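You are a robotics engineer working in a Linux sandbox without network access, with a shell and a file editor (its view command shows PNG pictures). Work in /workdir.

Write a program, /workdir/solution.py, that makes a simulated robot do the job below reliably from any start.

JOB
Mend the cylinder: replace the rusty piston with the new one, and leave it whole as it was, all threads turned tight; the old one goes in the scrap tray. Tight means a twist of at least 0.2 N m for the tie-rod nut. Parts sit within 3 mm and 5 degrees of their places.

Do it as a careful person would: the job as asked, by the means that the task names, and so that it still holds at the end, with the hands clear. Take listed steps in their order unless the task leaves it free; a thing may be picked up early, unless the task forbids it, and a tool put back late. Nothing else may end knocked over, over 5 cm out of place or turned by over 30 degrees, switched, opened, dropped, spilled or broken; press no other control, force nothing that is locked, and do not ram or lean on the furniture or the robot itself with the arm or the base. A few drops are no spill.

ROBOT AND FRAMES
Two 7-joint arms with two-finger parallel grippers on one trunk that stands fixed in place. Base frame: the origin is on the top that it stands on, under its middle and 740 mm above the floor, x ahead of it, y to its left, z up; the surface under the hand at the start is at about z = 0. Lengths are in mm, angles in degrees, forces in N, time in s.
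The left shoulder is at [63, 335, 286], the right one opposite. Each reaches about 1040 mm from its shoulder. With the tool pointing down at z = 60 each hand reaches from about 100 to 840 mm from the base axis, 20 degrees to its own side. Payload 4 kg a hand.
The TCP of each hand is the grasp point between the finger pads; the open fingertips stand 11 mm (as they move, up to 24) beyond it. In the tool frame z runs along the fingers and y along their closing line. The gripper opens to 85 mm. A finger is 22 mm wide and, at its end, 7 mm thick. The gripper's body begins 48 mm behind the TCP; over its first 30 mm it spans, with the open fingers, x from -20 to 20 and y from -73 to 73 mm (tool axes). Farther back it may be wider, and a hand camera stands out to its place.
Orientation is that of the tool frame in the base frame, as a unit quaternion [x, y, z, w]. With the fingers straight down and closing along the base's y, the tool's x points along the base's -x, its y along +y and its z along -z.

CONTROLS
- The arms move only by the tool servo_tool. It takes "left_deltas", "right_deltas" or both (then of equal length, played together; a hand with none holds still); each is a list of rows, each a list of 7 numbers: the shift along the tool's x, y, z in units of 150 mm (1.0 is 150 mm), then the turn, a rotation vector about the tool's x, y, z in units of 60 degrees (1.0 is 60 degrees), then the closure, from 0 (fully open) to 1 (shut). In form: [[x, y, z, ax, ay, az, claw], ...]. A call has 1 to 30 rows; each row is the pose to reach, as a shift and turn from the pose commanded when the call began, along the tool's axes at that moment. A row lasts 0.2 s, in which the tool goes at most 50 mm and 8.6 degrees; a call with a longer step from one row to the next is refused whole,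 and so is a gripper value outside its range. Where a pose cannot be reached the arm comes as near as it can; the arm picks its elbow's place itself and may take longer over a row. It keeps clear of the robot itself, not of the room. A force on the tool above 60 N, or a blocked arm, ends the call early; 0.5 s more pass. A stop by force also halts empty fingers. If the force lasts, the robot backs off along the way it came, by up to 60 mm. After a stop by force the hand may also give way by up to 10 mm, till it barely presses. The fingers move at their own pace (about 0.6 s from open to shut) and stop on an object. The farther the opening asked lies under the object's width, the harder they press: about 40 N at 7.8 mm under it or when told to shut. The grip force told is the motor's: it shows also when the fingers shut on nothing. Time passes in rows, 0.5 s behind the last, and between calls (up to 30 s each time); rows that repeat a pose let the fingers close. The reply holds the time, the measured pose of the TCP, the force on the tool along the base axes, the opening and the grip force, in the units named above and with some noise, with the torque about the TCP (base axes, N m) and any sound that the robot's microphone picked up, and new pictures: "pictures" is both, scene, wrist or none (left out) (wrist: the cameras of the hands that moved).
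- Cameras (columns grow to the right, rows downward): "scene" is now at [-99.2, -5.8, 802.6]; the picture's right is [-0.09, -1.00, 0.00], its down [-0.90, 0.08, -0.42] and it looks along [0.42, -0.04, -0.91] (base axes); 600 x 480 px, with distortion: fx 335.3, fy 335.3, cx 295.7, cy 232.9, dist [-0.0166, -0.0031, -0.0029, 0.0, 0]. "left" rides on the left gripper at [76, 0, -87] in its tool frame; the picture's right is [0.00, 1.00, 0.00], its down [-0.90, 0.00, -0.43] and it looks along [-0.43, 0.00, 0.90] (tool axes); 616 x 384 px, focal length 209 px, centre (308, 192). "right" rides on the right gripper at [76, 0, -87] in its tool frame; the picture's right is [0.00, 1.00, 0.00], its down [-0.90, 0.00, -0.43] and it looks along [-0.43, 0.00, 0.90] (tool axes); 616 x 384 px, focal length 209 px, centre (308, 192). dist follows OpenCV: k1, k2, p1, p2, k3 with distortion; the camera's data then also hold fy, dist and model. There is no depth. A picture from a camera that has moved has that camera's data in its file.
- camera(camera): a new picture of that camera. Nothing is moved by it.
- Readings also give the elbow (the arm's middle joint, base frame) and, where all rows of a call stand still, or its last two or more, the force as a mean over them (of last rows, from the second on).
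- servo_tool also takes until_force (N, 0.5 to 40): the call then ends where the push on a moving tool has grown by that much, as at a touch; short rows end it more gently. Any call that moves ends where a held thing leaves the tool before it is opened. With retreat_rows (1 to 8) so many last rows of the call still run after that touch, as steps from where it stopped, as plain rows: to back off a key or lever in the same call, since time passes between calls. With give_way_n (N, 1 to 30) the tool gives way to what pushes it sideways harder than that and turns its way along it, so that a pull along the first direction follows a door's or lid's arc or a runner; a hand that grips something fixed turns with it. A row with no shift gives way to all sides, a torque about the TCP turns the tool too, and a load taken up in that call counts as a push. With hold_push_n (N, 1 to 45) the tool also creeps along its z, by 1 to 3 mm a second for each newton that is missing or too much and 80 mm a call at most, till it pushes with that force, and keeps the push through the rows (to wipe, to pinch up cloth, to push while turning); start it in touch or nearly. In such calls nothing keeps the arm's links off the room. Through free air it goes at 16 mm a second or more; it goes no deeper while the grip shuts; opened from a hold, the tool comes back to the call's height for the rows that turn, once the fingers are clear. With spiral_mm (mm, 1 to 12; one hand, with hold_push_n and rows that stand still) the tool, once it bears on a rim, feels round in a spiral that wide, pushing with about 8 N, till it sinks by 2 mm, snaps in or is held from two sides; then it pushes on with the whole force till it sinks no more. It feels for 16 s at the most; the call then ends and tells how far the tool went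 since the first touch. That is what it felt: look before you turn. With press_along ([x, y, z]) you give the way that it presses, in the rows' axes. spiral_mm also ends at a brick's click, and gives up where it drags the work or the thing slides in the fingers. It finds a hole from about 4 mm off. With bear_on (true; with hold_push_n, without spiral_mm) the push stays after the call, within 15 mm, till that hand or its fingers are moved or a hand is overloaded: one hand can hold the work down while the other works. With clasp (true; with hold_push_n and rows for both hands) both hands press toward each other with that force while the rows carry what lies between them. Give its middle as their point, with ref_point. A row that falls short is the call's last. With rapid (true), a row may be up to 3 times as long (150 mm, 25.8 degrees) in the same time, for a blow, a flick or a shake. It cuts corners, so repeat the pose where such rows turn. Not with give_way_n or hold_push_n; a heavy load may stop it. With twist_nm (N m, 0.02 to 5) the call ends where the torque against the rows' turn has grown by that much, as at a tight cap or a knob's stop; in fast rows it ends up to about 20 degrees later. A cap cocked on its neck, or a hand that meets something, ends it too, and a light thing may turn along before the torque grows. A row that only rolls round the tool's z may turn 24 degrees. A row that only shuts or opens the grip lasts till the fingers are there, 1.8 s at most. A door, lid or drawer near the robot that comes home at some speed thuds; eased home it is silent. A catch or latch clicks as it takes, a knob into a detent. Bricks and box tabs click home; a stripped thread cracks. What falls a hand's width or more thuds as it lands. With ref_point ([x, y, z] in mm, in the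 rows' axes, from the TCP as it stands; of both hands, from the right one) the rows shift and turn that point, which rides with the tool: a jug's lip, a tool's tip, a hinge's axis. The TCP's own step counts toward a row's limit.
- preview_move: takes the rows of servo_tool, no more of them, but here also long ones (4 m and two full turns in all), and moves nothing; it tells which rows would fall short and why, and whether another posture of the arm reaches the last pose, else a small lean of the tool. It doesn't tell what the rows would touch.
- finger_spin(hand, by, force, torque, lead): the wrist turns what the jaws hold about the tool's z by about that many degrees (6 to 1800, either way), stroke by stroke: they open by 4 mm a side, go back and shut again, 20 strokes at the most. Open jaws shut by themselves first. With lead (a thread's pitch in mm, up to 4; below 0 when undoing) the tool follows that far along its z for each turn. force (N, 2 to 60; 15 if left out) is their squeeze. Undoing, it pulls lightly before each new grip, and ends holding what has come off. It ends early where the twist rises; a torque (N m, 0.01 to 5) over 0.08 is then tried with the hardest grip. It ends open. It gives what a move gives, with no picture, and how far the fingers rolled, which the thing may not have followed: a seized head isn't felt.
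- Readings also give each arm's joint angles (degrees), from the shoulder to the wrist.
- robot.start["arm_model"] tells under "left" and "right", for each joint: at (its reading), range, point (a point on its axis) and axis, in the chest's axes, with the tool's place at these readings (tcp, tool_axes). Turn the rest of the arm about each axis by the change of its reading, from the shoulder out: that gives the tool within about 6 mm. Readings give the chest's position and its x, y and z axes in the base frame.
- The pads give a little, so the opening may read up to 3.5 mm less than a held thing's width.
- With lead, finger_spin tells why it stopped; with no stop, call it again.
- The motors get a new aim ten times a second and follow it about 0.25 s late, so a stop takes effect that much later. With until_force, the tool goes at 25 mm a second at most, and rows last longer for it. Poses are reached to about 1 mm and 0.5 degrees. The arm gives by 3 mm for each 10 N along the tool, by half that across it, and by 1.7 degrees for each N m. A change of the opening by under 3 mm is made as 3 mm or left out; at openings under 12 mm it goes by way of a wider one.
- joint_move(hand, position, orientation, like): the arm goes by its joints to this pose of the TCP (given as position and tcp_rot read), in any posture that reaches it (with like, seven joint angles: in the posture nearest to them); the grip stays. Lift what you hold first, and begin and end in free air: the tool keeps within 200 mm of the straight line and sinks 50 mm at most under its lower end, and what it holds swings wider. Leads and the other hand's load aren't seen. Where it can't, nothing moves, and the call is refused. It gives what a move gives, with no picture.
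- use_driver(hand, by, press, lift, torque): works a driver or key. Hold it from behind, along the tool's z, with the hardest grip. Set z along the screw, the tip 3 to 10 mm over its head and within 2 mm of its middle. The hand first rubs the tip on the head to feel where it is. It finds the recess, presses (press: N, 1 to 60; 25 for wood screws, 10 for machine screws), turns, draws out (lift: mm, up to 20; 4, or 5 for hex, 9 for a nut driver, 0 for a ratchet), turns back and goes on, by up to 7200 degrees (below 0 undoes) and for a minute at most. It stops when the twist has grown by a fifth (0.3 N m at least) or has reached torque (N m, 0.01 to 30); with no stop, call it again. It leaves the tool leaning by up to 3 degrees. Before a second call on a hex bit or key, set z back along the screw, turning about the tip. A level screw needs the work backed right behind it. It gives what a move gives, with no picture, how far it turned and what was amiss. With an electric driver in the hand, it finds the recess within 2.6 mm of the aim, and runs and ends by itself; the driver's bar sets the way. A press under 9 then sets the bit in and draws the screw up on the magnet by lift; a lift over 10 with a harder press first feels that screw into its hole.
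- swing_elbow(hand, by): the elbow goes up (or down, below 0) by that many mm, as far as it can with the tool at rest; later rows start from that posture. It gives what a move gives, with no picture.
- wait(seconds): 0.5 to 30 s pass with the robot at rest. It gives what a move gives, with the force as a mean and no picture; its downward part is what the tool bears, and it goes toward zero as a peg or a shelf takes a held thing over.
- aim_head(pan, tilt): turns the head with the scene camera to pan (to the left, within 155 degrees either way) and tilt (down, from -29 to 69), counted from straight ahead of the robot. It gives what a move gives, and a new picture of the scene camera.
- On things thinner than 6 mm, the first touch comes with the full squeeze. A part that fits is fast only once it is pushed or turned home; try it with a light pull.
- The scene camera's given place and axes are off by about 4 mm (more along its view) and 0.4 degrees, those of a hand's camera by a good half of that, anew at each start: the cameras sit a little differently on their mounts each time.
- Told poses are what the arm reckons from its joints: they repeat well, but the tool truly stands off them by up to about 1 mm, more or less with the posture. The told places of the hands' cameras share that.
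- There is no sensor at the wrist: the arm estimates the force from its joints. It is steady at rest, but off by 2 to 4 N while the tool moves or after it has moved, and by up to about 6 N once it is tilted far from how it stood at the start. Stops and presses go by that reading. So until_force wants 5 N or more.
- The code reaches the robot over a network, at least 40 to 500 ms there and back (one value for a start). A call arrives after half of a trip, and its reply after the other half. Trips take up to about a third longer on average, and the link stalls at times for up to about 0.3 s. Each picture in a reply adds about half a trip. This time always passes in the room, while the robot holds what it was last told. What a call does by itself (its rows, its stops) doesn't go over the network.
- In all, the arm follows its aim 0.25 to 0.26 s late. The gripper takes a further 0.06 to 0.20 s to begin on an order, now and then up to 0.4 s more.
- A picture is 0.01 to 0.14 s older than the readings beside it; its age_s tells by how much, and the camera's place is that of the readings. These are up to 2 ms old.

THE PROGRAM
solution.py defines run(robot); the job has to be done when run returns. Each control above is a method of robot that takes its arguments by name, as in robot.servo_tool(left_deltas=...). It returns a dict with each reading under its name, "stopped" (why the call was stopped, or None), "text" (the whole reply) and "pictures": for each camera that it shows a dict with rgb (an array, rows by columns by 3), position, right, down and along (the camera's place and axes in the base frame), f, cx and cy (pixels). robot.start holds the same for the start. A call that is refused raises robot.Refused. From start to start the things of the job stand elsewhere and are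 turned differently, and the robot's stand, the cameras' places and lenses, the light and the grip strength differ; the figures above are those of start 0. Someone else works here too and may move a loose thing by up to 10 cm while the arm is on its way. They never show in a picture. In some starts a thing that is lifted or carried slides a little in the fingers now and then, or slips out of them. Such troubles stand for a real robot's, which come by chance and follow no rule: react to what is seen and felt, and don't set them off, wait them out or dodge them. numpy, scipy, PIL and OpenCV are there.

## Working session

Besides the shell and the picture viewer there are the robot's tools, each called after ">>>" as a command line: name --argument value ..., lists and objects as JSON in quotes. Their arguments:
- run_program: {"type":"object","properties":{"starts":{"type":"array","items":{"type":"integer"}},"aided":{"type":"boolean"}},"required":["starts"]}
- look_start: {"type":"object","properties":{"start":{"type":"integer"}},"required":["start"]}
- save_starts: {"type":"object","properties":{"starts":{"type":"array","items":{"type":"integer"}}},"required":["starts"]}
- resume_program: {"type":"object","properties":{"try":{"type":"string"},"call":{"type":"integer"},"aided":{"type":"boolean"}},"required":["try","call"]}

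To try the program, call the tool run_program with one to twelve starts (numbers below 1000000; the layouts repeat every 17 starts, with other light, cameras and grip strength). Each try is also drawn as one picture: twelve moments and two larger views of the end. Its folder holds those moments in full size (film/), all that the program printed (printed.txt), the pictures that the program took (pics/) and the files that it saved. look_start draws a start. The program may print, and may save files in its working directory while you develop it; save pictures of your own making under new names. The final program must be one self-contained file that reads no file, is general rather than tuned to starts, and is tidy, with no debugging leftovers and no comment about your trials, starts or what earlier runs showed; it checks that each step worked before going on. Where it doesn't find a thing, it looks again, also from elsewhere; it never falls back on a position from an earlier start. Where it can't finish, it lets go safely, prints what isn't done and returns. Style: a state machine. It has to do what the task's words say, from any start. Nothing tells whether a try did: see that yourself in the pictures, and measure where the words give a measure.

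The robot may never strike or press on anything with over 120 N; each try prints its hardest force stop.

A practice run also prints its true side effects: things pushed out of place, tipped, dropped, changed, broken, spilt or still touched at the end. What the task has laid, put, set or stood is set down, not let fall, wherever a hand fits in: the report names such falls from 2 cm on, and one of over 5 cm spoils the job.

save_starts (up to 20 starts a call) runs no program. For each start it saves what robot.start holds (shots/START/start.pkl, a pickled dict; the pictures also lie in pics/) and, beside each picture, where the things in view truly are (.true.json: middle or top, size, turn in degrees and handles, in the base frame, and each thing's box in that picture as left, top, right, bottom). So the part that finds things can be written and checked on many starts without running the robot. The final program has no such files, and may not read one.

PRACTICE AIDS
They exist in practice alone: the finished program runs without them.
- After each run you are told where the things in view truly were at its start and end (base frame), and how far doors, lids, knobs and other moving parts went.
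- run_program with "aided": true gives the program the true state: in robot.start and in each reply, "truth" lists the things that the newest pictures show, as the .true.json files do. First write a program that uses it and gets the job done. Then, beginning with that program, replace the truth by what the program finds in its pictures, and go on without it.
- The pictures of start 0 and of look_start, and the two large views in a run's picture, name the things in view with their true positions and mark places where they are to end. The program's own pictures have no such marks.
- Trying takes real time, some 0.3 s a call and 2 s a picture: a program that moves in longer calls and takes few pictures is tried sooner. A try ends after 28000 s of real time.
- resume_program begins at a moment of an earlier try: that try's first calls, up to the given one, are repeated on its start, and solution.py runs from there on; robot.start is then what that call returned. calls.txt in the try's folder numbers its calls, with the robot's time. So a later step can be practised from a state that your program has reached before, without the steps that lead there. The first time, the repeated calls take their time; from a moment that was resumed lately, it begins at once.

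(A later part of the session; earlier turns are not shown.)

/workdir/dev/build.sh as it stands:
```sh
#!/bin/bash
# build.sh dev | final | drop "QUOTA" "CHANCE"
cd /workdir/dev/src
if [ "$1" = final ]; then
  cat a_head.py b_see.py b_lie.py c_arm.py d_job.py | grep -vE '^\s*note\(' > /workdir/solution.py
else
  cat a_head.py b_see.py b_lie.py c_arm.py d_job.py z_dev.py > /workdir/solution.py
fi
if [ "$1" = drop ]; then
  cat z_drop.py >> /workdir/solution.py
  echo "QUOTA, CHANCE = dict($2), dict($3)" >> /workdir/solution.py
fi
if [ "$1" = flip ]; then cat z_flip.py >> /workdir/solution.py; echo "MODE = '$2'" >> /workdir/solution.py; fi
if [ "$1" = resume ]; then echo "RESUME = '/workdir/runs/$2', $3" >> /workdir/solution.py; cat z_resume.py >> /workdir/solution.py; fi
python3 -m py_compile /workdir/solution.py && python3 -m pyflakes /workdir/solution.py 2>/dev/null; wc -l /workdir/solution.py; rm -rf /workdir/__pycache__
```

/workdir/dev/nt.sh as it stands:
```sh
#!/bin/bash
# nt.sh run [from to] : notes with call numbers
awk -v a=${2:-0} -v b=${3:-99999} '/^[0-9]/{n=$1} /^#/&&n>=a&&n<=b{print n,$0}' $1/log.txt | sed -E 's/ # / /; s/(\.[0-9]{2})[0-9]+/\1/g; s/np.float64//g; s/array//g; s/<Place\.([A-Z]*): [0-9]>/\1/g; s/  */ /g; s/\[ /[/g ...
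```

```bash
cd /workdir && W=130 dev/nt.sh runs/047_start326 | grep -v "tint\|STATE\|way \|examine" | head -30; grep "hold_push" runs/047_start326/log.txt | cut -c1-250; grep "  T " runs/047_start326/log.txt | tr ';' '\n' | grep head | uniq; dev/build.sh resume 032_start220 118
```

```text
237 astray 0.93 [361.52 -163.04 0 ] ((177.96), 159.91)
248 astray 0.94 [361.1 -163.91 0 ] ((177.51), -169.01)
253 righting 90.0 0.0 [403.46 -202.05 28 138 -32 0 ] [38.22 147.17 99 172.61 -32 0 ]
268 astray 0.81 [361.67 -164.23 0 ] ((177.98), -79.07)
273 righting 90.0 0.0 [399.81 -206.58 28 132 -22 0 ] [38.22 147.17 99 212.61 -22 0 ]
296 astray 0.77 [361.58 -164.07 0 ] ((178.18), -153.89)
301 righting 90.0 0.0 [403.94 -202.21 28 138 -32 0 ] [38.22 147.17 99 212.61 -32 0 ]
321 astray 0.69 [361.13 -164.04 0 ] ((177.91), -156.30)
322 nudge 180.0 [361.13 -164.04 100 0 12 0 ]
337 astray 0.65 [357.33 -166.48 0 ] ((178.05), 52.19)
342 righting 90.0 0.0 [393.97 -210.14 28 130 -12 0 ] [38.22 147.17 99 132.61 -12 0 ]
363 astray 0.64 [364.8 -164.07 0.36] ((179.82), 86.43)
364 nudge 180.0 [364.8 -164.07 100.36 0 22 0 ]
369 PRINT retrieve: the arm falls short
384 astray 0.81 [346.45 -167.14 0.16] ((149.97), 37.13)
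389 righting 90.0 0.0 [384.59 -209.5 28.16 132 -22 0 ] [38.22 147.17 99 132.61 -22 0 ]
411 astray 0.56 [349.31 -164.75 1.78] ((179.73), 115.76)
412 nudge 180.0 [349.31 -164.75 101.78 180 -12 0 ]
429 astray 0.92 [309.56 -163.56 0 ] ((179.36), 19.20)
439 astray 0.96 [309.29 -163.62 0 ] ((177.82), 61.27)
441 righting 90.0 40 [342.8 -209.74 28 -54 22 0 ] [38.22 147.17 99 212.61 62 0 ]
447 PRINT retrieve: the part has slipped out of the fingers
452 PRINT Not done: the rusty piston is not in the tray; the new piston is not fitted; the head is not on the cylinder; not all th
327 t810.7 servo r hold_push_n=8 n=18 o=0 p 324.6 -164.1 43.4 h0.0 t12.1 c0.1 F 3.8 0.1 4.1 Mz -0.1 w 0.0 40.3 q 49 26 12 140 26 4 -64  
369 t902.3 servo r hold_push_n=8 n=18 o=0 p 355.3 -163.0 46.9 h0.1 t22.3 c-0.1 F -2.6 1.2 6.8 Mz 0.01 w 0.0 36.5 q 76 33 45 145 48 -12 -89  right hand out of reach, approached as far as the arm can: row 9 (row 9: joint 4 at its end (1 is at the shoul
417 t1012.5 servo r hold_push_n=8 n=18 o=0 p 312.4 -163.8 45.4 h-180.0 t-12.3 c-0.1 F 2.7 -1.5 12.2 Mz 0.09 w 0.0 40.0 q 43 25 1 142 64 8 74  
 head 367,-169,24 y-134.0 t163
 head 367,-170,24 y-134.0 t163
 head 362,-170,26 y-133.0 t156
 head 369,-171,23 y-140.0 t164
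 head 353,-171,21 y-140.0 t171
 head 313,-170,18 y-142.0 t180
1943 /workdir/solution.py
```

>>> resume_program --try "032_start220" --call 118 --aided true

```text
start 220: the program ran to its end; ended at 995 s after 331 calls; force stops 0; side effects: none; picture: runs/048_start220/film.png
truly, at the start (base frame, mm): new piston middle [266.0, -208.0, 50.0], turned -2.0 degrees; cylinder head middle [247.0, -11.0, 92.0], turned -90.0 degrees; tie-rod nut middle [223.0, 20.0, 108.0], turned -90.0 degrees; tie-rod nut middle [223.0, -42.0, 108.0], turned -90.0 degrees; tie-rod nut middle [285.0, 20.0, 108.0], turned -90.0 degrees; tie-rod nut middle [285.0, -42.0, 108.0], turned -90.0 degrees; rusty piston middle [254.0, -11.0, 80.0], turned -90.0 degrees; scrap tray top [237.0, 244.0, 4.0], turned -109.0 degrees; stock carton middle [599.0, 306.0, 45.0], turned -91.0 degrees; cylinder leaflet middle [553.0, -12.0, 133.0], turned -89.0 degrees; black solenoid middle [369.0, -271.0, 16.0], turned -93.0 degrees; stock carton middle [599.0, 486.0, 60.0], turned -90.0 degrees; stock carton middle [599.0, -328.0, 50.0], turned -90.0 degrees; green solenoid middle [389.0, -391.0, 16.0], turned -99.0 degrees; scrap tray middle [237.0, 244.0, 15.0], turned -109.0 degrees
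truly, at the end (base frame, mm): new piston middle [266.0, -208.0, 50.0], turned -2.0 degrees; cylinder head middle [247.0, -11.0, 92.0], turned -90.0 degrees; tie-rod nut middle [223.0, 20.0, 108.0], turned -90.0 degrees; tie-rod nut middle [425.0, 120.0, 14.0], turned 15.0 degrees; tie-rod nut middle [374.0, 61.0, 14.0], turned -127.0 degrees; tie-rod nut middle [285.0, -42.0, 108.0], turned -90.0 degrees; rusty piston middle [254.0, -11.0, 80.0], turned -91.0 degrees; scrap tray top [237.0, 244.0, 4.0], turned -109.0 degrees; green solenoid middle [389.0, -391.0, 16.0], turned -99.0 degrees
retrieve: the fingers met something on the way to the nut
retrieve: the fingers met something on the way to the nut
retrieve: the fingers missed the nut
retrieve: the part has slipped out of the fingers
retrieve: the part has slipped out of the fingers
The cylinder is mended.
```

```bash
cd /workdir && W=130 dev/nt.sh runs/048_start220 | grep -v "tint\|STATE\|way \|examine" | head -30; grep "hold_push" runs/048_start220/log.txt | cut -c1-250
```

```text
128 astray 0.58 [225.65 -9.86 94.2 ] ((90.04), 86.00)
130 righting 90.04 90.04 [226.21 -1.88 111.2 86 -32 0 ] [-10.6 168.69 21 178.06 58.04 0 ]
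148 astray 0.43 [225.17 -9.54 95.12] ((89.93), 87.19)
149 nudge 180.0 [225.56 -1.55 138.12 0 0 0 ]
166 astray 0.45 [218.24 -9.76 93.55] ((91.71), 86.99)
168 righting 91.72 91.72 [218.66 -1.78 110.55 86.99 -32 0 ] [-10.6 168.69 21 178.06 59.72 0 ]
185 astray 0.37 [218.48 -9.6 94.04] ((90.99), 86.53)
186 nudge 180.0 [218.97 -1.62 137.04 180 0 0 ]
202 astray 0.6 [174.33 27.49 3.34] ((178.46), 115.29)
211 astray 0.59 [174.02 27.97 1.46] ((178.51), -174.68)
213 righting 180.0 94 [174.02 27.97 26.46 125.31 -32 0 ] [-10.6 192.69 21 177.69 62 0 ]
240 astray 0.45 [-24.47 190.48 1.31] ((90.96), 176.48)
246 righting 90.97 0.0 [-32.46 190.97 18.31 -3.52 -32 0 ] [157.4 96.69 21 237.14 -32 0 ]
252 PRINT retrieve: the fingers missed the nut
268 astray 0.17 [-32.93 216.72 3.97] ((74.30), -177.33)
275 changes (0.13, ([14, 87])) (0.06, ([416, -603])) (0.06, ([359, -603])) (0.06, ([122, 237]))
285 astray 0.53 [3.31 96.12 0 ] ((74.06), 98.55)
287 righting 74.06 0 [2.17 103.73 17 38.56 -22 0 ] [397.4 -11.31 21 -116.63 -22 0 ]
297 PRINT retrieve: the part has slipped out of the fingers
311 astray 0.29 [391.15 45.82 1.82] ((74.06), 145.77)
321 astray 0.24 [397.62 57.11 2.4 ] ((75.99), -178.73)
327 changes (0.14, ([407, -123])) (0.07, ([251, -606])) (0.25, ([383, -120])) (0.07, ([122, 240])) (0.06, ([416, -603]))
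336 astray 0.75 [382.11 -114.36 0 ] ((179.06), 107.35)
338 righting 180.0 76 [382.11 -114.36 25 -102.65 -22 0 ] [13.4 180.69 21 135.21 54 0 ]
365 astray 0.59 [12.76 187.1 2.41] ((74.38), 150.00)
367 righting 74.39 0 [6.08 190.95 19.41 -29.99 -12 0 ] [157.4 96.69 21 237.14 -12 0 ]
374 PRINT retrieve: the part has slipped out of the fingers
391 astray 0.55 [-1.71 179.1 1.93] ((74.99), -135.89)
393 righting 75.0 0 [-7.26 173.72 18.93 14.1 -22 0 ] [157.4 96.69 21 237.14 -22 0 ]
420 astray 0.48 [155.2 89.32 0 ] ((74.98), 88.11)
156 t372.4 servo r hold_push_n=8 n=12 o=0 p 206.6 0.2 130.2 h-0.5 t0.6 c0.2 F 3.6 -2.6 9.2 Mz -0.1 w 0.0 31.4 q 60 20 -7 116 4 43 -71  
191 t442.1 servo r hold_push_n=8 n=12 o=0 p 198.6 -1.1 129.9 h-180.0 t-0.1 c-0.3 F 3.5 -0.3 4.4 Mz -0.03 w 0.0 30.8 q 17 50 -83 115 55 69 55  
```

```bash
cd /workdir && dev/build.sh dev && cat dev/sm.sh
```

```text
1938 /workdir/solution.py
#!/bin/bash
# sm.sh batch : the notes of each run
for r in /workdir/runs/$1_*; do echo "== $(basename $r) L$(( ${r##*start} % 17 ))"; grep '^#' $r/log.txt | sed -E 's/^# //; s/STATE (REMOVE_|FIT_)?//; s/calibrated \[[^]]*\] \[[^]]*\] [^ ]* /cal /; s/PRINT [A-Z_]*:/!!/; s/(\.[0-9])[0-9]+/\1/g; s/np.float64//g; s/  */ /g; s/\[ /[/g; s/\[\[/[/; s/\]\]/]/; s/SURVEY|MEASURE//' | tr '\n' ' ' | cut -c1-${W:-900}; echo; done
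```

>>> run_program --starts '[370,359,362,368,366,360,361,365,371,387]' --aided true

```text
start 370: the program ran to its end; ended at 1494 s after 674 calls; force stops 0; side effects: none; picture: runs/049_start370/film.png
truly, at the start (base frame, mm): new piston middle [215.0, -356.0, 50.0], turned -142.0 degrees; cylinder head middle [197.0, -161.0, 92.0], turned -90.0 degrees; tie-rod nut middle [173.0, -130.0, 108.0], turned -90.0 degrees; tie-rod nut middle [173.0, -192.0, 108.0], turned -90.0 degrees; tie-rod nut middle [235.0, -130.0, 108.0], turned -90.0 degrees; tie-rod nut middle [235.0, -192.0, 108.0], turned -90.0 degrees; rusty piston middle [204.0, -161.0, 80.0], turned -90.0 degrees; scrap tray top [163.0, 67.0, 4.0], turned -99.0 degrees; stock carton middle [549.0, -658.0, 65.0], turned -90.0 degrees; stock carton middle [549.0, 156.0, 45.0], turned -91.0 degrees; cylinder leaflet middle [404.0, -161.0, 133.0], turned -90.0 degrees; green solenoid middle [339.0, -541.0, 16.0], turned -99.0 degrees; stock carton middle [549.0, -478.0, 50.0], turned -90.0 degrees; stock carton middle [549.0, -856.0, 60.0], turned -90.0 degrees; black solenoid middle [319.0, -421.0, 16.0], turned -93.0 degrees; stock carton middle [549.0, 336.0, 60.0], turned -90.0 degrees
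truly, at the end (base frame, mm): new piston middle [205.0, -161.0, 80.0], turned -138.0 degrees; cylinder head middle [198.0, -160.0, 92.0], turned -90.0 degrees; tie-rod nut middle [173.0, -130.0, 108.0], turned -78.0 degrees; tie-rod nut middle [173.0, -192.0, 108.0], turned -37.0 degrees; tie-rod nut middle [235.0, -130.0, 108.0], turned -133.0 degrees; tie-rod nut middle [235.0, -192.0, 108.0], turned 41.0 degrees; rusty piston middle [151.0, 59.0, 54.0], turned -88.0 degrees; scrap tray top [163.0, 67.0, 4.0], turned -99.0 degrees; green solenoid middle [339.0, -541.0, 16.0], turned -99.0 degrees; black solenoid middle [319.0, -421.0, 16.0], turned -93.0 degrees; stock carton middle [549.0, -658.0, 65.0], turned -90.0 degrees; stock carton middle [549.0, -478.0, 50.0], turned -90.0 degrees
fit_head: the head is not where it was
The cylinder is mended.

start 359: the program ran to its end; ended at 2572 s after 997 calls; force stops 0; side effects: none; picture: runs/049_start359/film.png
truly, at the start (base frame, mm): new piston middle [171.0, 392.0, 50.0], turned 16.0 degrees; cylinder head middle [153.0, 211.0, 92.0], turned 90.0 degrees; tie-rod nut middle [177.0, 180.0, 108.0], turned 90.0 degrees; tie-rod nut middle [177.0, 242.0, 108.0], turned 90.0 degrees; tie-rod nut middle [115.0, 180.0, 108.0], turned 90.0 degrees; tie-rod nut middle [115.0, 242.0, 108.0], turned 90.0 degrees; rusty piston middle [146.0, 211.0, 80.0], turned 90.0 degrees; scrap tray top [183.0, -94.0, 4.0], turned 54.0 degrees; scrap tray middle [183.0, -94.0, 15.0], turned 54.0 degrees
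truly, at the end (base frame, mm): new piston middle [146.0, 211.0, 80.0], turned 14.0 degrees; cylinder head middle [153.0, 212.0, 92.0], turned 90.0 degrees; tie-rod nut middle [177.0, 180.0, 108.0], turned 136.0 degrees; tie-rod nut middle [177.0, 242.0, 108.0], turned 49.0 degrees; tie-rod nut middle [115.0, 180.0, 108.0], turned 139.0 degrees; tie-rod nut middle [115.0, 242.0, 108.0], turned 178.0 degrees; rusty piston middle [183.0, -83.0, 54.0], turned 71.0 degrees; scrap tray top [183.0, -94.0, 4.0], turned 54.0 degrees
fit_piston: the new piston has slid in the fingers
_inspect_checked: a nut does not show on its seat
The cylinder is mended.

start 362: the program ran to its end; ended at 1500 s after 655 calls; force stops 0; side effects: none; picture: runs/049_start362/film.png
truly, at the start (base frame, mm): new piston middle [356.0, -35.0, 50.0], turned 1.0 degrees; cylinder head middle [247.0, -161.0, 92.0], turned -90.0 degrees; tie-rod nut middle [223.0, -130.0, 108.0], turned -90.0 degrees; tie-rod nut middle [223.0, -192.0, 108.0], turned -90.0 degrees; tie-rod nut middle [285.0, -130.0, 108.0], turned -90.0 degrees; tie-rod nut middle [285.0, -192.0, 108.0], turned -90.0 degrees; rusty piston middle [254.0, -161.0, 80.0], turned -90.0 degrees; scrap tray top [185.0, 169.0, 4.0], turned -90.0 degrees; stock carton middle [599.0, 156.0, 45.0], turned -91.0 degrees; cylinder leaflet middle [529.0, -160.0, 133.0], turned -92.0 degrees; stock carton middle [599.0, 336.0, 60.0], turned -89.0 degrees; black solenoid middle [369.0, -421.0, 16.0], turned -93.0 degrees; green solenoid middle [389.0, -541.0, 16.0], turned -99.0 degrees; stock carton middle [599.0, -478.0, 50.0], turned -89.0 degrees
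truly, at the end (base frame, mm): new piston middle [253.0, -161.0, 80.0], turned -43.0 degrees; cylinder head middle [246.0, -161.0, 92.0], turned -90.0 degrees; tie-rod nut middle [223.0, -130.0, 108.0], turned -79.0 degrees; tie-rod nut middle [223.0, -192.0, 108.0], turned -74.0 degrees; tie-rod nut middle [285.0, -130.0, 108.0], turned -90.0 degrees; tie-rod nut middle [285.0, -192.0, 108.0], turned -38.0 degrees; rusty piston middle [182.0, 166.0, 54.0], turned -53.0 degrees; scrap tray top [185.0, 169.0, 4.0], turned -90.0 degrees; green solenoid middle [389.0, -541.0, 16.0], turned -99.0 degrees; black solenoid middle [369.0, -421.0, 16.0], turned -93.0 degrees
The cylinder is mended.

start 368: the program ran to its end; ended at 1437 s after 669 calls; force stops 0; side effects: none; picture: runs/049_start368/film.png
truly, at the start (base frame, mm): new piston middle [96.0, -223.0, 50.0], turned -8.0 degrees; cylinder head middle [247.0, -111.0, 92.0], turned -90.0 degrees; tie-rod nut middle [223.0, -80.0, 108.0], turned -90.0 degrees; tie-rod nut middle [223.0, -142.0, 108.0], turned -90.0 degrees; tie-rod nut middle [285.0, -80.0, 108.0], turned -90.0 degrees; tie-rod nut middle [285.0, -142.0, 108.0], turned -90.0 degrees; rusty piston middle [254.0, -111.0, 80.0], turned -90.0 degrees; scrap tray top [227.0, 234.0, 4.0], turned -105.0 degrees; stock carton middle [599.0, -428.0, 50.0], turned -89.0 degrees; stock carton middle [599.0, -608.0, 65.0], turned -90.0 degrees; stock carton middle [599.0, 206.0, 45.0], turned -91.0 degrees; green solenoid middle [389.0, -491.0, 16.0], turned -99.0 degrees; cylinder leaflet middle [501.0, -111.0, 133.0], turned -89.0 degrees; black solenoid middle [369.0, -371.0, 16.0], turned -93.0 degrees; stock carton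 middle [599.0, 386.0, 60.0], turned -89.0 degrees; stock carton middle [599.0, -806.0, 60.0], turned -89.0 degrees
truly, at the end (base frame, mm): new piston middle [254.0, -111.0, 80.0], turned 8.0 degrees; cylinder head middle [247.0, -111.0, 92.0], turned -90.0 degrees; tie-rod nut middle [223.0, -80.0, 108.0], turned -82.0 degrees; tie-rod nut middle [223.0, -142.0, 108.0], turned 81.0 degrees; tie-rod nut middle [285.0, -80.0, 108.0], turned -89.0 degrees; tie-rod nut middle [285.0, -142.0, 108.0], turned -75.0 degrees; rusty piston middle [224.0, 234.0, 54.0], turned -65.0 degrees; scrap tray top [227.0, 234.0, 4.0], turned -105.0 degrees; green solenoid middle [389.0, -491.0, 16.0], turned -99.0 degrees; black solenoid middle [369.0, -371.0, 16.0], turned -93.0 degrees
The cylinder is mended.

start 366: the program ran to its end; ended at 1446 s after 645 calls; force stops 0; side effects: none; picture: runs/049_start366/film.png
truly, at the start (base frame, mm): new piston middle [359.0, -107.0, 50.0], turned 142.0 degrees; cylinder head middle [247.0, -211.0, 92.0], turned -90.0 degrees; tie-rod nut middle [223.0, -180.0, 108.0], turned -90.0 degrees; tie-rod nut middle [223.0, -242.0, 108.0], turned -90.0 degrees; tie-rod nut middle [285.0, -180.0, 108.0], turned -90.0 degrees; tie-rod nut middle [285.0, -242.0, 108.0], turned -90.0 degrees; rusty piston middle [254.0, -211.0, 80.0], turned -90.0 degrees; scrap tray top [165.0, 74.0, 4.0], turned -79.0 degrees; black solenoid middle [369.0, -471.0, 16.0], turned -93.0 degrees; cylinder leaflet middle [543.0, -212.0, 133.0], turned -92.0 degrees; green solenoid middle [389.0, -591.0, 16.0], turned -99.0 degrees; stock carton middle [599.0, 106.0, 45.0], turned -91.0 degrees; stock carton middle [599.0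, -528.0, 50.0], turned -89.0 degrees; stock carton middle [599.0, -708.0, 65.0], turned -90.0 degrees
truly, at the end (base frame, mm): new piston middle [254.0, -211.0, 80.0], turned 167.0 degrees; cylinder head middle [247.0, -211.0, 92.0], turned -90.0 degrees; tie-rod nut middle [223.0, -180.0, 108.0], turned -78.0 degrees; tie-rod nut middle [223.0, -242.0, 108.0], turned -33.0 degrees; tie-rod nut middle [285.0, -180.0, 108.0], turned 108.0 degrees; tie-rod nut middle [285.0, -242.0, 108.0], turned -77.0 degrees; rusty piston middle [163.0, 73.0, 54.0], turned -88.0 degrees; scrap tray top [165.0, 74.0, 4.0], turned -79.0 degrees; black solenoid middle [369.0, -471.0, 16.0], turned -93.0 degrees; green solenoid middle [389.0, -591.0, 16.0], turned -99.0 degrees
The cylinder is mended.

start 360: the program ran to its end; ended at 1788 s after 682 calls; force stops 0; side effects: none; picture: runs/049_start360/film.png
truly, at the start (base frame, mm): new piston middle [384.0, 25.0, 50.0], turned -171.0 degrees; cylinder head middle [247.0, 39.0, 92.0], turned -90.0 degrees; tie-rod nut middle [223.0, 70.0, 108.0], turned -90.0 degrees; tie-rod nut middle [223.0, 8.0, 108.0], turned -90.0 degrees; tie-rod nut middle [285.0, 70.0, 108.0], turned -90.0 degrees; tie-rod nut middle [285.0, 8.0, 108.0], turned -90.0 degrees; rusty piston middle [254.0, 39.0, 80.0], turned -90.0 degrees; scrap tray top [274.0, 376.0, 4.0], turned -127.0 degrees; stock carton middle [599.0, 356.0, 45.0], turned -91.0 degrees; stock carton middle [599.0, 536.0, 60.0], turned -90.0 degrees; cylinder leaflet middle [541.0, 40.0, 133.0], turned -89.0 degrees; black solenoid middle [369.0, -221.0, 16.0], turned -93.0 degrees; scrap tray middle [274.0, 376.0, 15.0], turned -127.0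 degrees; stock carton middle [599.0, -278.0, 50.0], turned -90.0 degrees; green solenoid middle [389.0, -341.0, 16.0], turned -99.0 degrees
truly, at the end (base frame, mm): new piston middle [254.0, 38.0, 80.0], turned -117.0 degrees; cylinder head middle [247.0, 39.0, 92.0], turned -90.0 degrees; tie-rod nut middle [223.0, 70.0, 108.0], turned -119.0 degrees; tie-rod nut middle [223.0, 8.0, 108.0], turned -76.0 degrees; tie-rod nut middle [285.0, 70.0, 108.0], turned -132.0 degrees; tie-rod nut middle [285.0, 8.0, 108.0], turned 4.0 degrees; rusty piston middle [268.0, 371.0, 54.0], turned 121.0 degrees; scrap tray top [274.0, 376.0, 4.0], turned -127.0 degrees; scrap tray middle [274.0, 376.0, 15.0], turned -127.0 degrees; green solenoid middle [389.0, -341.0, 16.0], turned -99.0 degrees
The cylinder is mended.

start 361: the program ran to its end; ended at 1426 s after 670 calls; force stops 0; side effects: none; picture: runs/049_start361/film.png
truly, at the start (base frame, mm): new piston middle [368.0, -108.0, 50.0], turned -109.0 degrees; cylinder head middle [247.0, -111.0, 92.0], turned -90.0 degrees; tie-rod nut middle [223.0, -80.0, 108.0], turned -90.0 degrees; tie-rod nut middle [223.0, -142.0, 108.0], turned -90.0 degrees; tie-rod nut middle [285.0, -80.0, 108.0], turned -90.0 degrees; tie-rod nut middle [285.0, -142.0, 108.0], turned -90.0 degrees; rusty piston middle [254.0, -111.0, 80.0], turned -90.0 degrees; scrap tray top [193.0, 120.0, 4.0], turned -126.0 degrees; stock carton middle [599.0, 206.0, 45.0], turned -91.0 degrees; black solenoid middle [369.0, -371.0, 16.0], turned -93.0 degrees; cylinder leaflet middle [573.0, -111.0, 133.0], turned -87.0 degrees; green solenoid middle [389.0, -491.0, 16.0], turned -99.0 degrees; stock carton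 middle [599.0, -428.0, 50.0], turned -90.0 degrees; scrap tray middle [193.0, 120.0, 15.0], turned -126.0 degrees; stock carton middle [599.0, 386.0, 60.0], turned -90.0 degrees
truly, at the end (base frame, mm): new piston middle [254.0, -111.0, 80.0], turned -161.0 degrees; cylinder head middle [247.0, -111.0, 92.0], turned -90.0 degrees; tie-rod nut middle [223.0, -80.0, 108.0], turned -77.0 degrees; tie-rod nut middle [223.0, -142.0, 108.0], turned -77.0 degrees; tie-rod nut middle [285.0, -80.0, 108.0], turned -98.0 degrees; tie-rod nut middle [285.0, -142.0, 108.0], turned -78.0 degrees; rusty piston middle [189.0, 116.0, 54.0], turned -82.0 degrees; scrap tray top [193.0, 120.0, 4.0], turned -126.0 degrees; green solenoid middle [389.0, -491.0, 16.0], turned -99.0 degrees; black solenoid middle [369.0, -371.0, 16.0], turned -93.0 degrees
The cylinder is mended.

start 365: the program ran to its end; ended at 1625 s after 662 calls; force stops 0; side effects: none; picture: runs/049_start365/film.png
truly, at the start (base frame, mm): new piston middle [242.0, -370.0, 50.0], turned 86.0 degrees; cylinder head middle [247.0, -161.0, 92.0], turned -90.0 degrees; tie-rod nut middle [223.0, -130.0, 108.0], turned -90.0 degrees; tie-rod nut middle [223.0, -192.0, 108.0], turned -90.0 degrees; tie-rod nut middle [285.0, -130.0, 108.0], turned -90.0 degrees; tie-rod nut middle [285.0, -192.0, 108.0], turned -90.0 degrees; rusty piston middle [254.0, -161.0, 80.0], turned -90.0 degrees; scrap tray top [180.0, 54.0, 4.0], turned -103.0 degrees; cylinder leaflet middle [548.0, -161.0, 133.0], turned -90.0 degrees; green solenoid middle [389.0, -541.0, 16.0], turned -99.0 degrees; stock carton middle [599.0, -658.0, 65.0], turned -90.0 degrees; stock carton middle [599.0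, -478.0, 50.0], turned -89.0 degrees; black solenoid middle [369.0, -421.0, 16.0], turned -93.0 degrees; stock carton middle [599.0, 156.0, 45.0], turned -91.0 degrees; stock carton middle [599.0, -856.0, 60.0], turned -89.0 degrees; stock carton middle [599.0, 336.0, 60.0], turned -89.0 degrees
truly, at the end (base frame, mm): new piston middle [254.0, -161.0, 80.0], turned 93.0 degrees; cylinder head middle [247.0, -161.0, 92.0], turned -90.0 degrees; tie-rod nut middle [223.0, -130.0, 108.0], turned -85.0 degrees; tie-rod nut middle [223.0, -192.0, 108.0], turned -75.0 degrees; tie-rod nut middle [285.0, -130.0, 108.0], turned -94.0 degrees; tie-rod nut middle [285.0, -192.0, 108.0], turned -93.0 degrees; rusty piston middle [182.0, 59.0, 54.0], turned -87.0 degrees; scrap tray top [180.0, 54.0, 4.0], turned -103.0 degrees; green solenoid middle [389.0, -541.0, 16.0], turned -99.0 degrees; black solenoid middle [369.0, -421.0, 16.0], turned -93.0 degrees
_fit_nut_logged: the nut is not where it was
The cylinder is mended.

start 371: the program ran to its end; ended at 1507 s after 656 calls; force stops 0; side effects: none; picture: runs/049_start371/film.png
truly, at the start (base frame, mm): new piston middle [242.0, -249.0, 50.0], turned -32.0 degrees; cylinder head middle [247.0, -111.0, 92.0], turned -90.0 degrees; tie-rod nut middle [223.0, -80.0, 108.0], turned -90.0 degrees; tie-rod nut middle [223.0, -142.0, 108.0], turned -90.0 degrees; tie-rod nut middle [285.0, -80.0, 108.0], turned -90.0 degrees; tie-rod nut middle [285.0, -142.0, 108.0], turned -90.0 degrees; rusty piston middle [254.0, -111.0, 80.0], turned -90.0 degrees; scrap tray top [238.0, 159.0, 4.0], turned -91.0 degrees; black solenoid middle [369.0, -371.0, 16.0], turned -93.0 degrees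; cylinder leaflet middle [526.0, -111.0, 133.0], turned -92.0 degrees; green solenoid middle [389.0, -491.0, 16.0], turned -99.0 degrees; stock carton middle [599.0, -428.0, 50.0], turned -89.0 degrees; stock carton middle [599.0, 206.0, 45.0], turned -91.0 degrees; scrap tray middle [238.0, 159.0, 15.0], turned -91.0 degrees; stock carton middle [599.0, -608.0, 65.0], turned -90.0 degrees; stock carton middle [599.0, 386.0, 60.0], turned -89.0 degrees
truly, at the end (base frame, mm): new piston middle [254.0, -111.0, 80.0], turned -26.0 degrees; cylinder head middle [247.0, -110.0, 92.0], turned -91.0 degrees; tie-rod nut middle [223.0, -80.0, 108.0], turned 79.0 degrees; tie-rod nut middle [223.0, -142.0, 108.0], turned 120.0 degrees; tie-rod nut middle [285.0, -80.0, 108.0], turned 141.0 degrees; tie-rod nut middle [285.0, -142.0, 108.0], turned -85.0 degrees; rusty piston middle [231.0, 160.0, 54.0], turned -68.0 degrees; scrap tray top [238.0, 159.0, 4.0], turned -91.0 degrees; green solenoid middle [389.0, -491.0, 16.0], turned -99.0 degrees; black solenoid middle [369.0, -371.0, 16.0], turned -93.0 degrees
The cylinder is mended.

start 387: the program ran to its end; ended at 1555 s after 680 calls; force stops 0; side effects: none; picture: runs/049_start387/film.png
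truly, at the start (base frame, mm): new piston middle [215.0, -356.0, 50.0], turned -142.0 degrees; cylinder head middle [197.0, -161.0, 92.0], turned -90.0 degrees; tie-rod nut middle [173.0, -130.0, 108.0], turned -90.0 degrees; tie-rod nut middle [173.0, -192.0, 108.0], turned -90.0 degrees; tie-rod nut middle [235.0, -130.0, 108.0], turned -90.0 degrees; tie-rod nut middle [235.0, -192.0, 108.0], turned -90.0 degrees; rusty piston middle [204.0, -161.0, 80.0], turned -90.0 degrees; scrap tray top [163.0, 67.0, 4.0], turned -99.0 degrees; cylinder leaflet middle [404.0, -161.0, 133.0], turned -90.0 degrees; stock carton middle [549.0, -478.0, 50.0], turned -90.0 degrees; green solenoid middle [339.0, -541.0, 16.0], turned -99.0 degrees; black solenoid middle [319.0, -421.0, 16.0], turned -93.0 degrees; stock carton middle [549.0, -658.0, 65.0], turned -90.0 degrees; stock carton middle [549.0, 156.0, 45.0], turned -91.0 degrees
truly, at the end (base frame, mm): new piston middle [204.0, -160.0, 80.0], turned -138.0 degrees; cylinder head middle [197.0, -161.0, 92.0], turned -90.0 degrees; tie-rod nut middle [173.0, -130.0, 108.0], turned -10.0 degrees; tie-rod nut middle [173.0, -192.0, 108.0], turned -37.0 degrees; tie-rod nut middle [235.0, -130.0, 108.0], turned 18.0 degrees; tie-rod nut middle [235.0, -192.0, 108.0], turned -77.0 degrees; rusty piston middle [155.0, 66.0, 54.0], turned -87.0 degrees; scrap tray top [163.0, 67.0, 4.0], turned -99.0 degrees; green solenoid middle [339.0, -541.0, 16.0], turned -99.0 degrees; black solenoid middle [319.0, -421.0, 16.0], turned -93.0 degrees; stock carton middle [549.0, -658.0, 65.0], turned -90.0 degrees; stock carton middle [549.0, -478.0, 50.0], turned -90.0 degrees
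fit_head: the part has slipped out of the fingers
The cylinder is mended.
```

```bash
cd /workdir; for r in runs/049_*; do echo "$r: $(awk '/# STATE/{s=$3} /^# way/ && !/plain/{printf "%s:%s ", substr(s,1,10), $3}' $r/log.txt)"; done | cut -c1-400
```

```text
runs/049_start359: FIT_PISTON:4 FIT_PISTON:4 
runs/049_start360: FIT_PISTON:none 
runs/049_start361: 
runs/049_start362: REMOVE_NUT:4 FIT_NUT:4 
runs/049_start365: REMOVE_NUT:4 FIT_NUT:4 
runs/049_start366: REMOVE_NUT:4 
runs/049_start368: REMOVE_NUT:4 REMOVE_NUT:4 FIT_NUT:4 
runs/049_start370: REMOVE_NUT:4 REMOVE_NUT:3 REMOVE_NUT:3 REMOVE_NUT:4 REMOVE_NUT:3 REMOVE_HEA:3 SEARCH:3 FIT_NUT:3 FIT_NUT:4 FIT_NUT:3 FIT_NUT:3 FIT_NUT:4 FIT_NUT:3 
runs/049_start371: 
runs/049_start387: REMOVE_NUT:4 REMOVE_NUT:3 REMOVE_NUT:3 REMOVE_NUT:4 REMOVE_NUT:4 REMOVE_NUT:3 FIT_NUT:3 FIT_NUT:4 FIT_NUT:3 FIT_NUT:3 FIT_NUT:3 FIT_NUT:3 
```

```bash
cd /workdir; ls; ls dev dev/src; wc -l dev/src/*.py; cat dev/build.sh
```

```text
dev
pics
runs
shots
solution.py
start0
dev:
build.sh
data.py
ed.py
exp.sh
falls.py
headsets.py
kin.py
lc.sh
lg.sh
lib0.py
mock.py
mont.py
nt.sh
offline.py
pic.py
plib.py
pp.sh
probe1.py
see.py
sm.sh
src
src_bak1
src_bak2
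src_bak3
src_bak4
src_bak5
ways.py

dev/src:
a_head.py
b_lie.py
b_see.py
c_arm.py
d_job.py
z_dev.py
z_drop.py
z_flip.py
z_resume.py
z_torque.py
z_watch.py
   119 dev/src/a_head.py
   148 dev/src/b_lie.py
   333 dev/src/b_see.py
   260 dev/src/c_arm.py
   906 dev/src/d_job.py
   172 dev/src/z_dev.py
    36 dev/src/z_drop.py
    42 dev/src/z_flip.py
     4 dev/src/z_resume.py
    56 dev/src/z_torque.py
    22 dev/src/z_watch.py
  2098 total
#!/bin/bash
# build.sh dev | final | drop "QUOTA" "CHANCE"
cd /workdir/dev/src
if [ "$1" = final ]; then
  cat a_head.py b_see.py b_lie.py c_arm.py d_job.py | grep -vE '^\s*note\(' > /workdir/solution.py
else
  cat a_head.py b_see.py b_lie.py c_arm.py d_job.py z_dev.py > /workdir/solution.py
fi
if [ "$1" = drop ]; then
  cat z_drop.py >> /workdir/solution.py
  echo "QUOTA, CHANCE = dict($2), dict($3)" >> /workdir/solution.py
fi
if [ "$1" = flip ]; then cat z_flip.py >> /workdir/solution.py; echo "MODE = '$2'" >> /workdir/solution.py; fi
if [ "$1" = resume ]; then echo "RESUME = '/workdir/runs/$2', $3" >> /workdir/solution.py; cat z_resume.py >> /workdir/solution.py; fi
python3 -m py_compile /workdir/solution.py && python3 -m pyflakes /workdir/solution.py 2>/dev/null; wc -l /workdir/solution.py; rm -rf /workdir/__pycache__
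```

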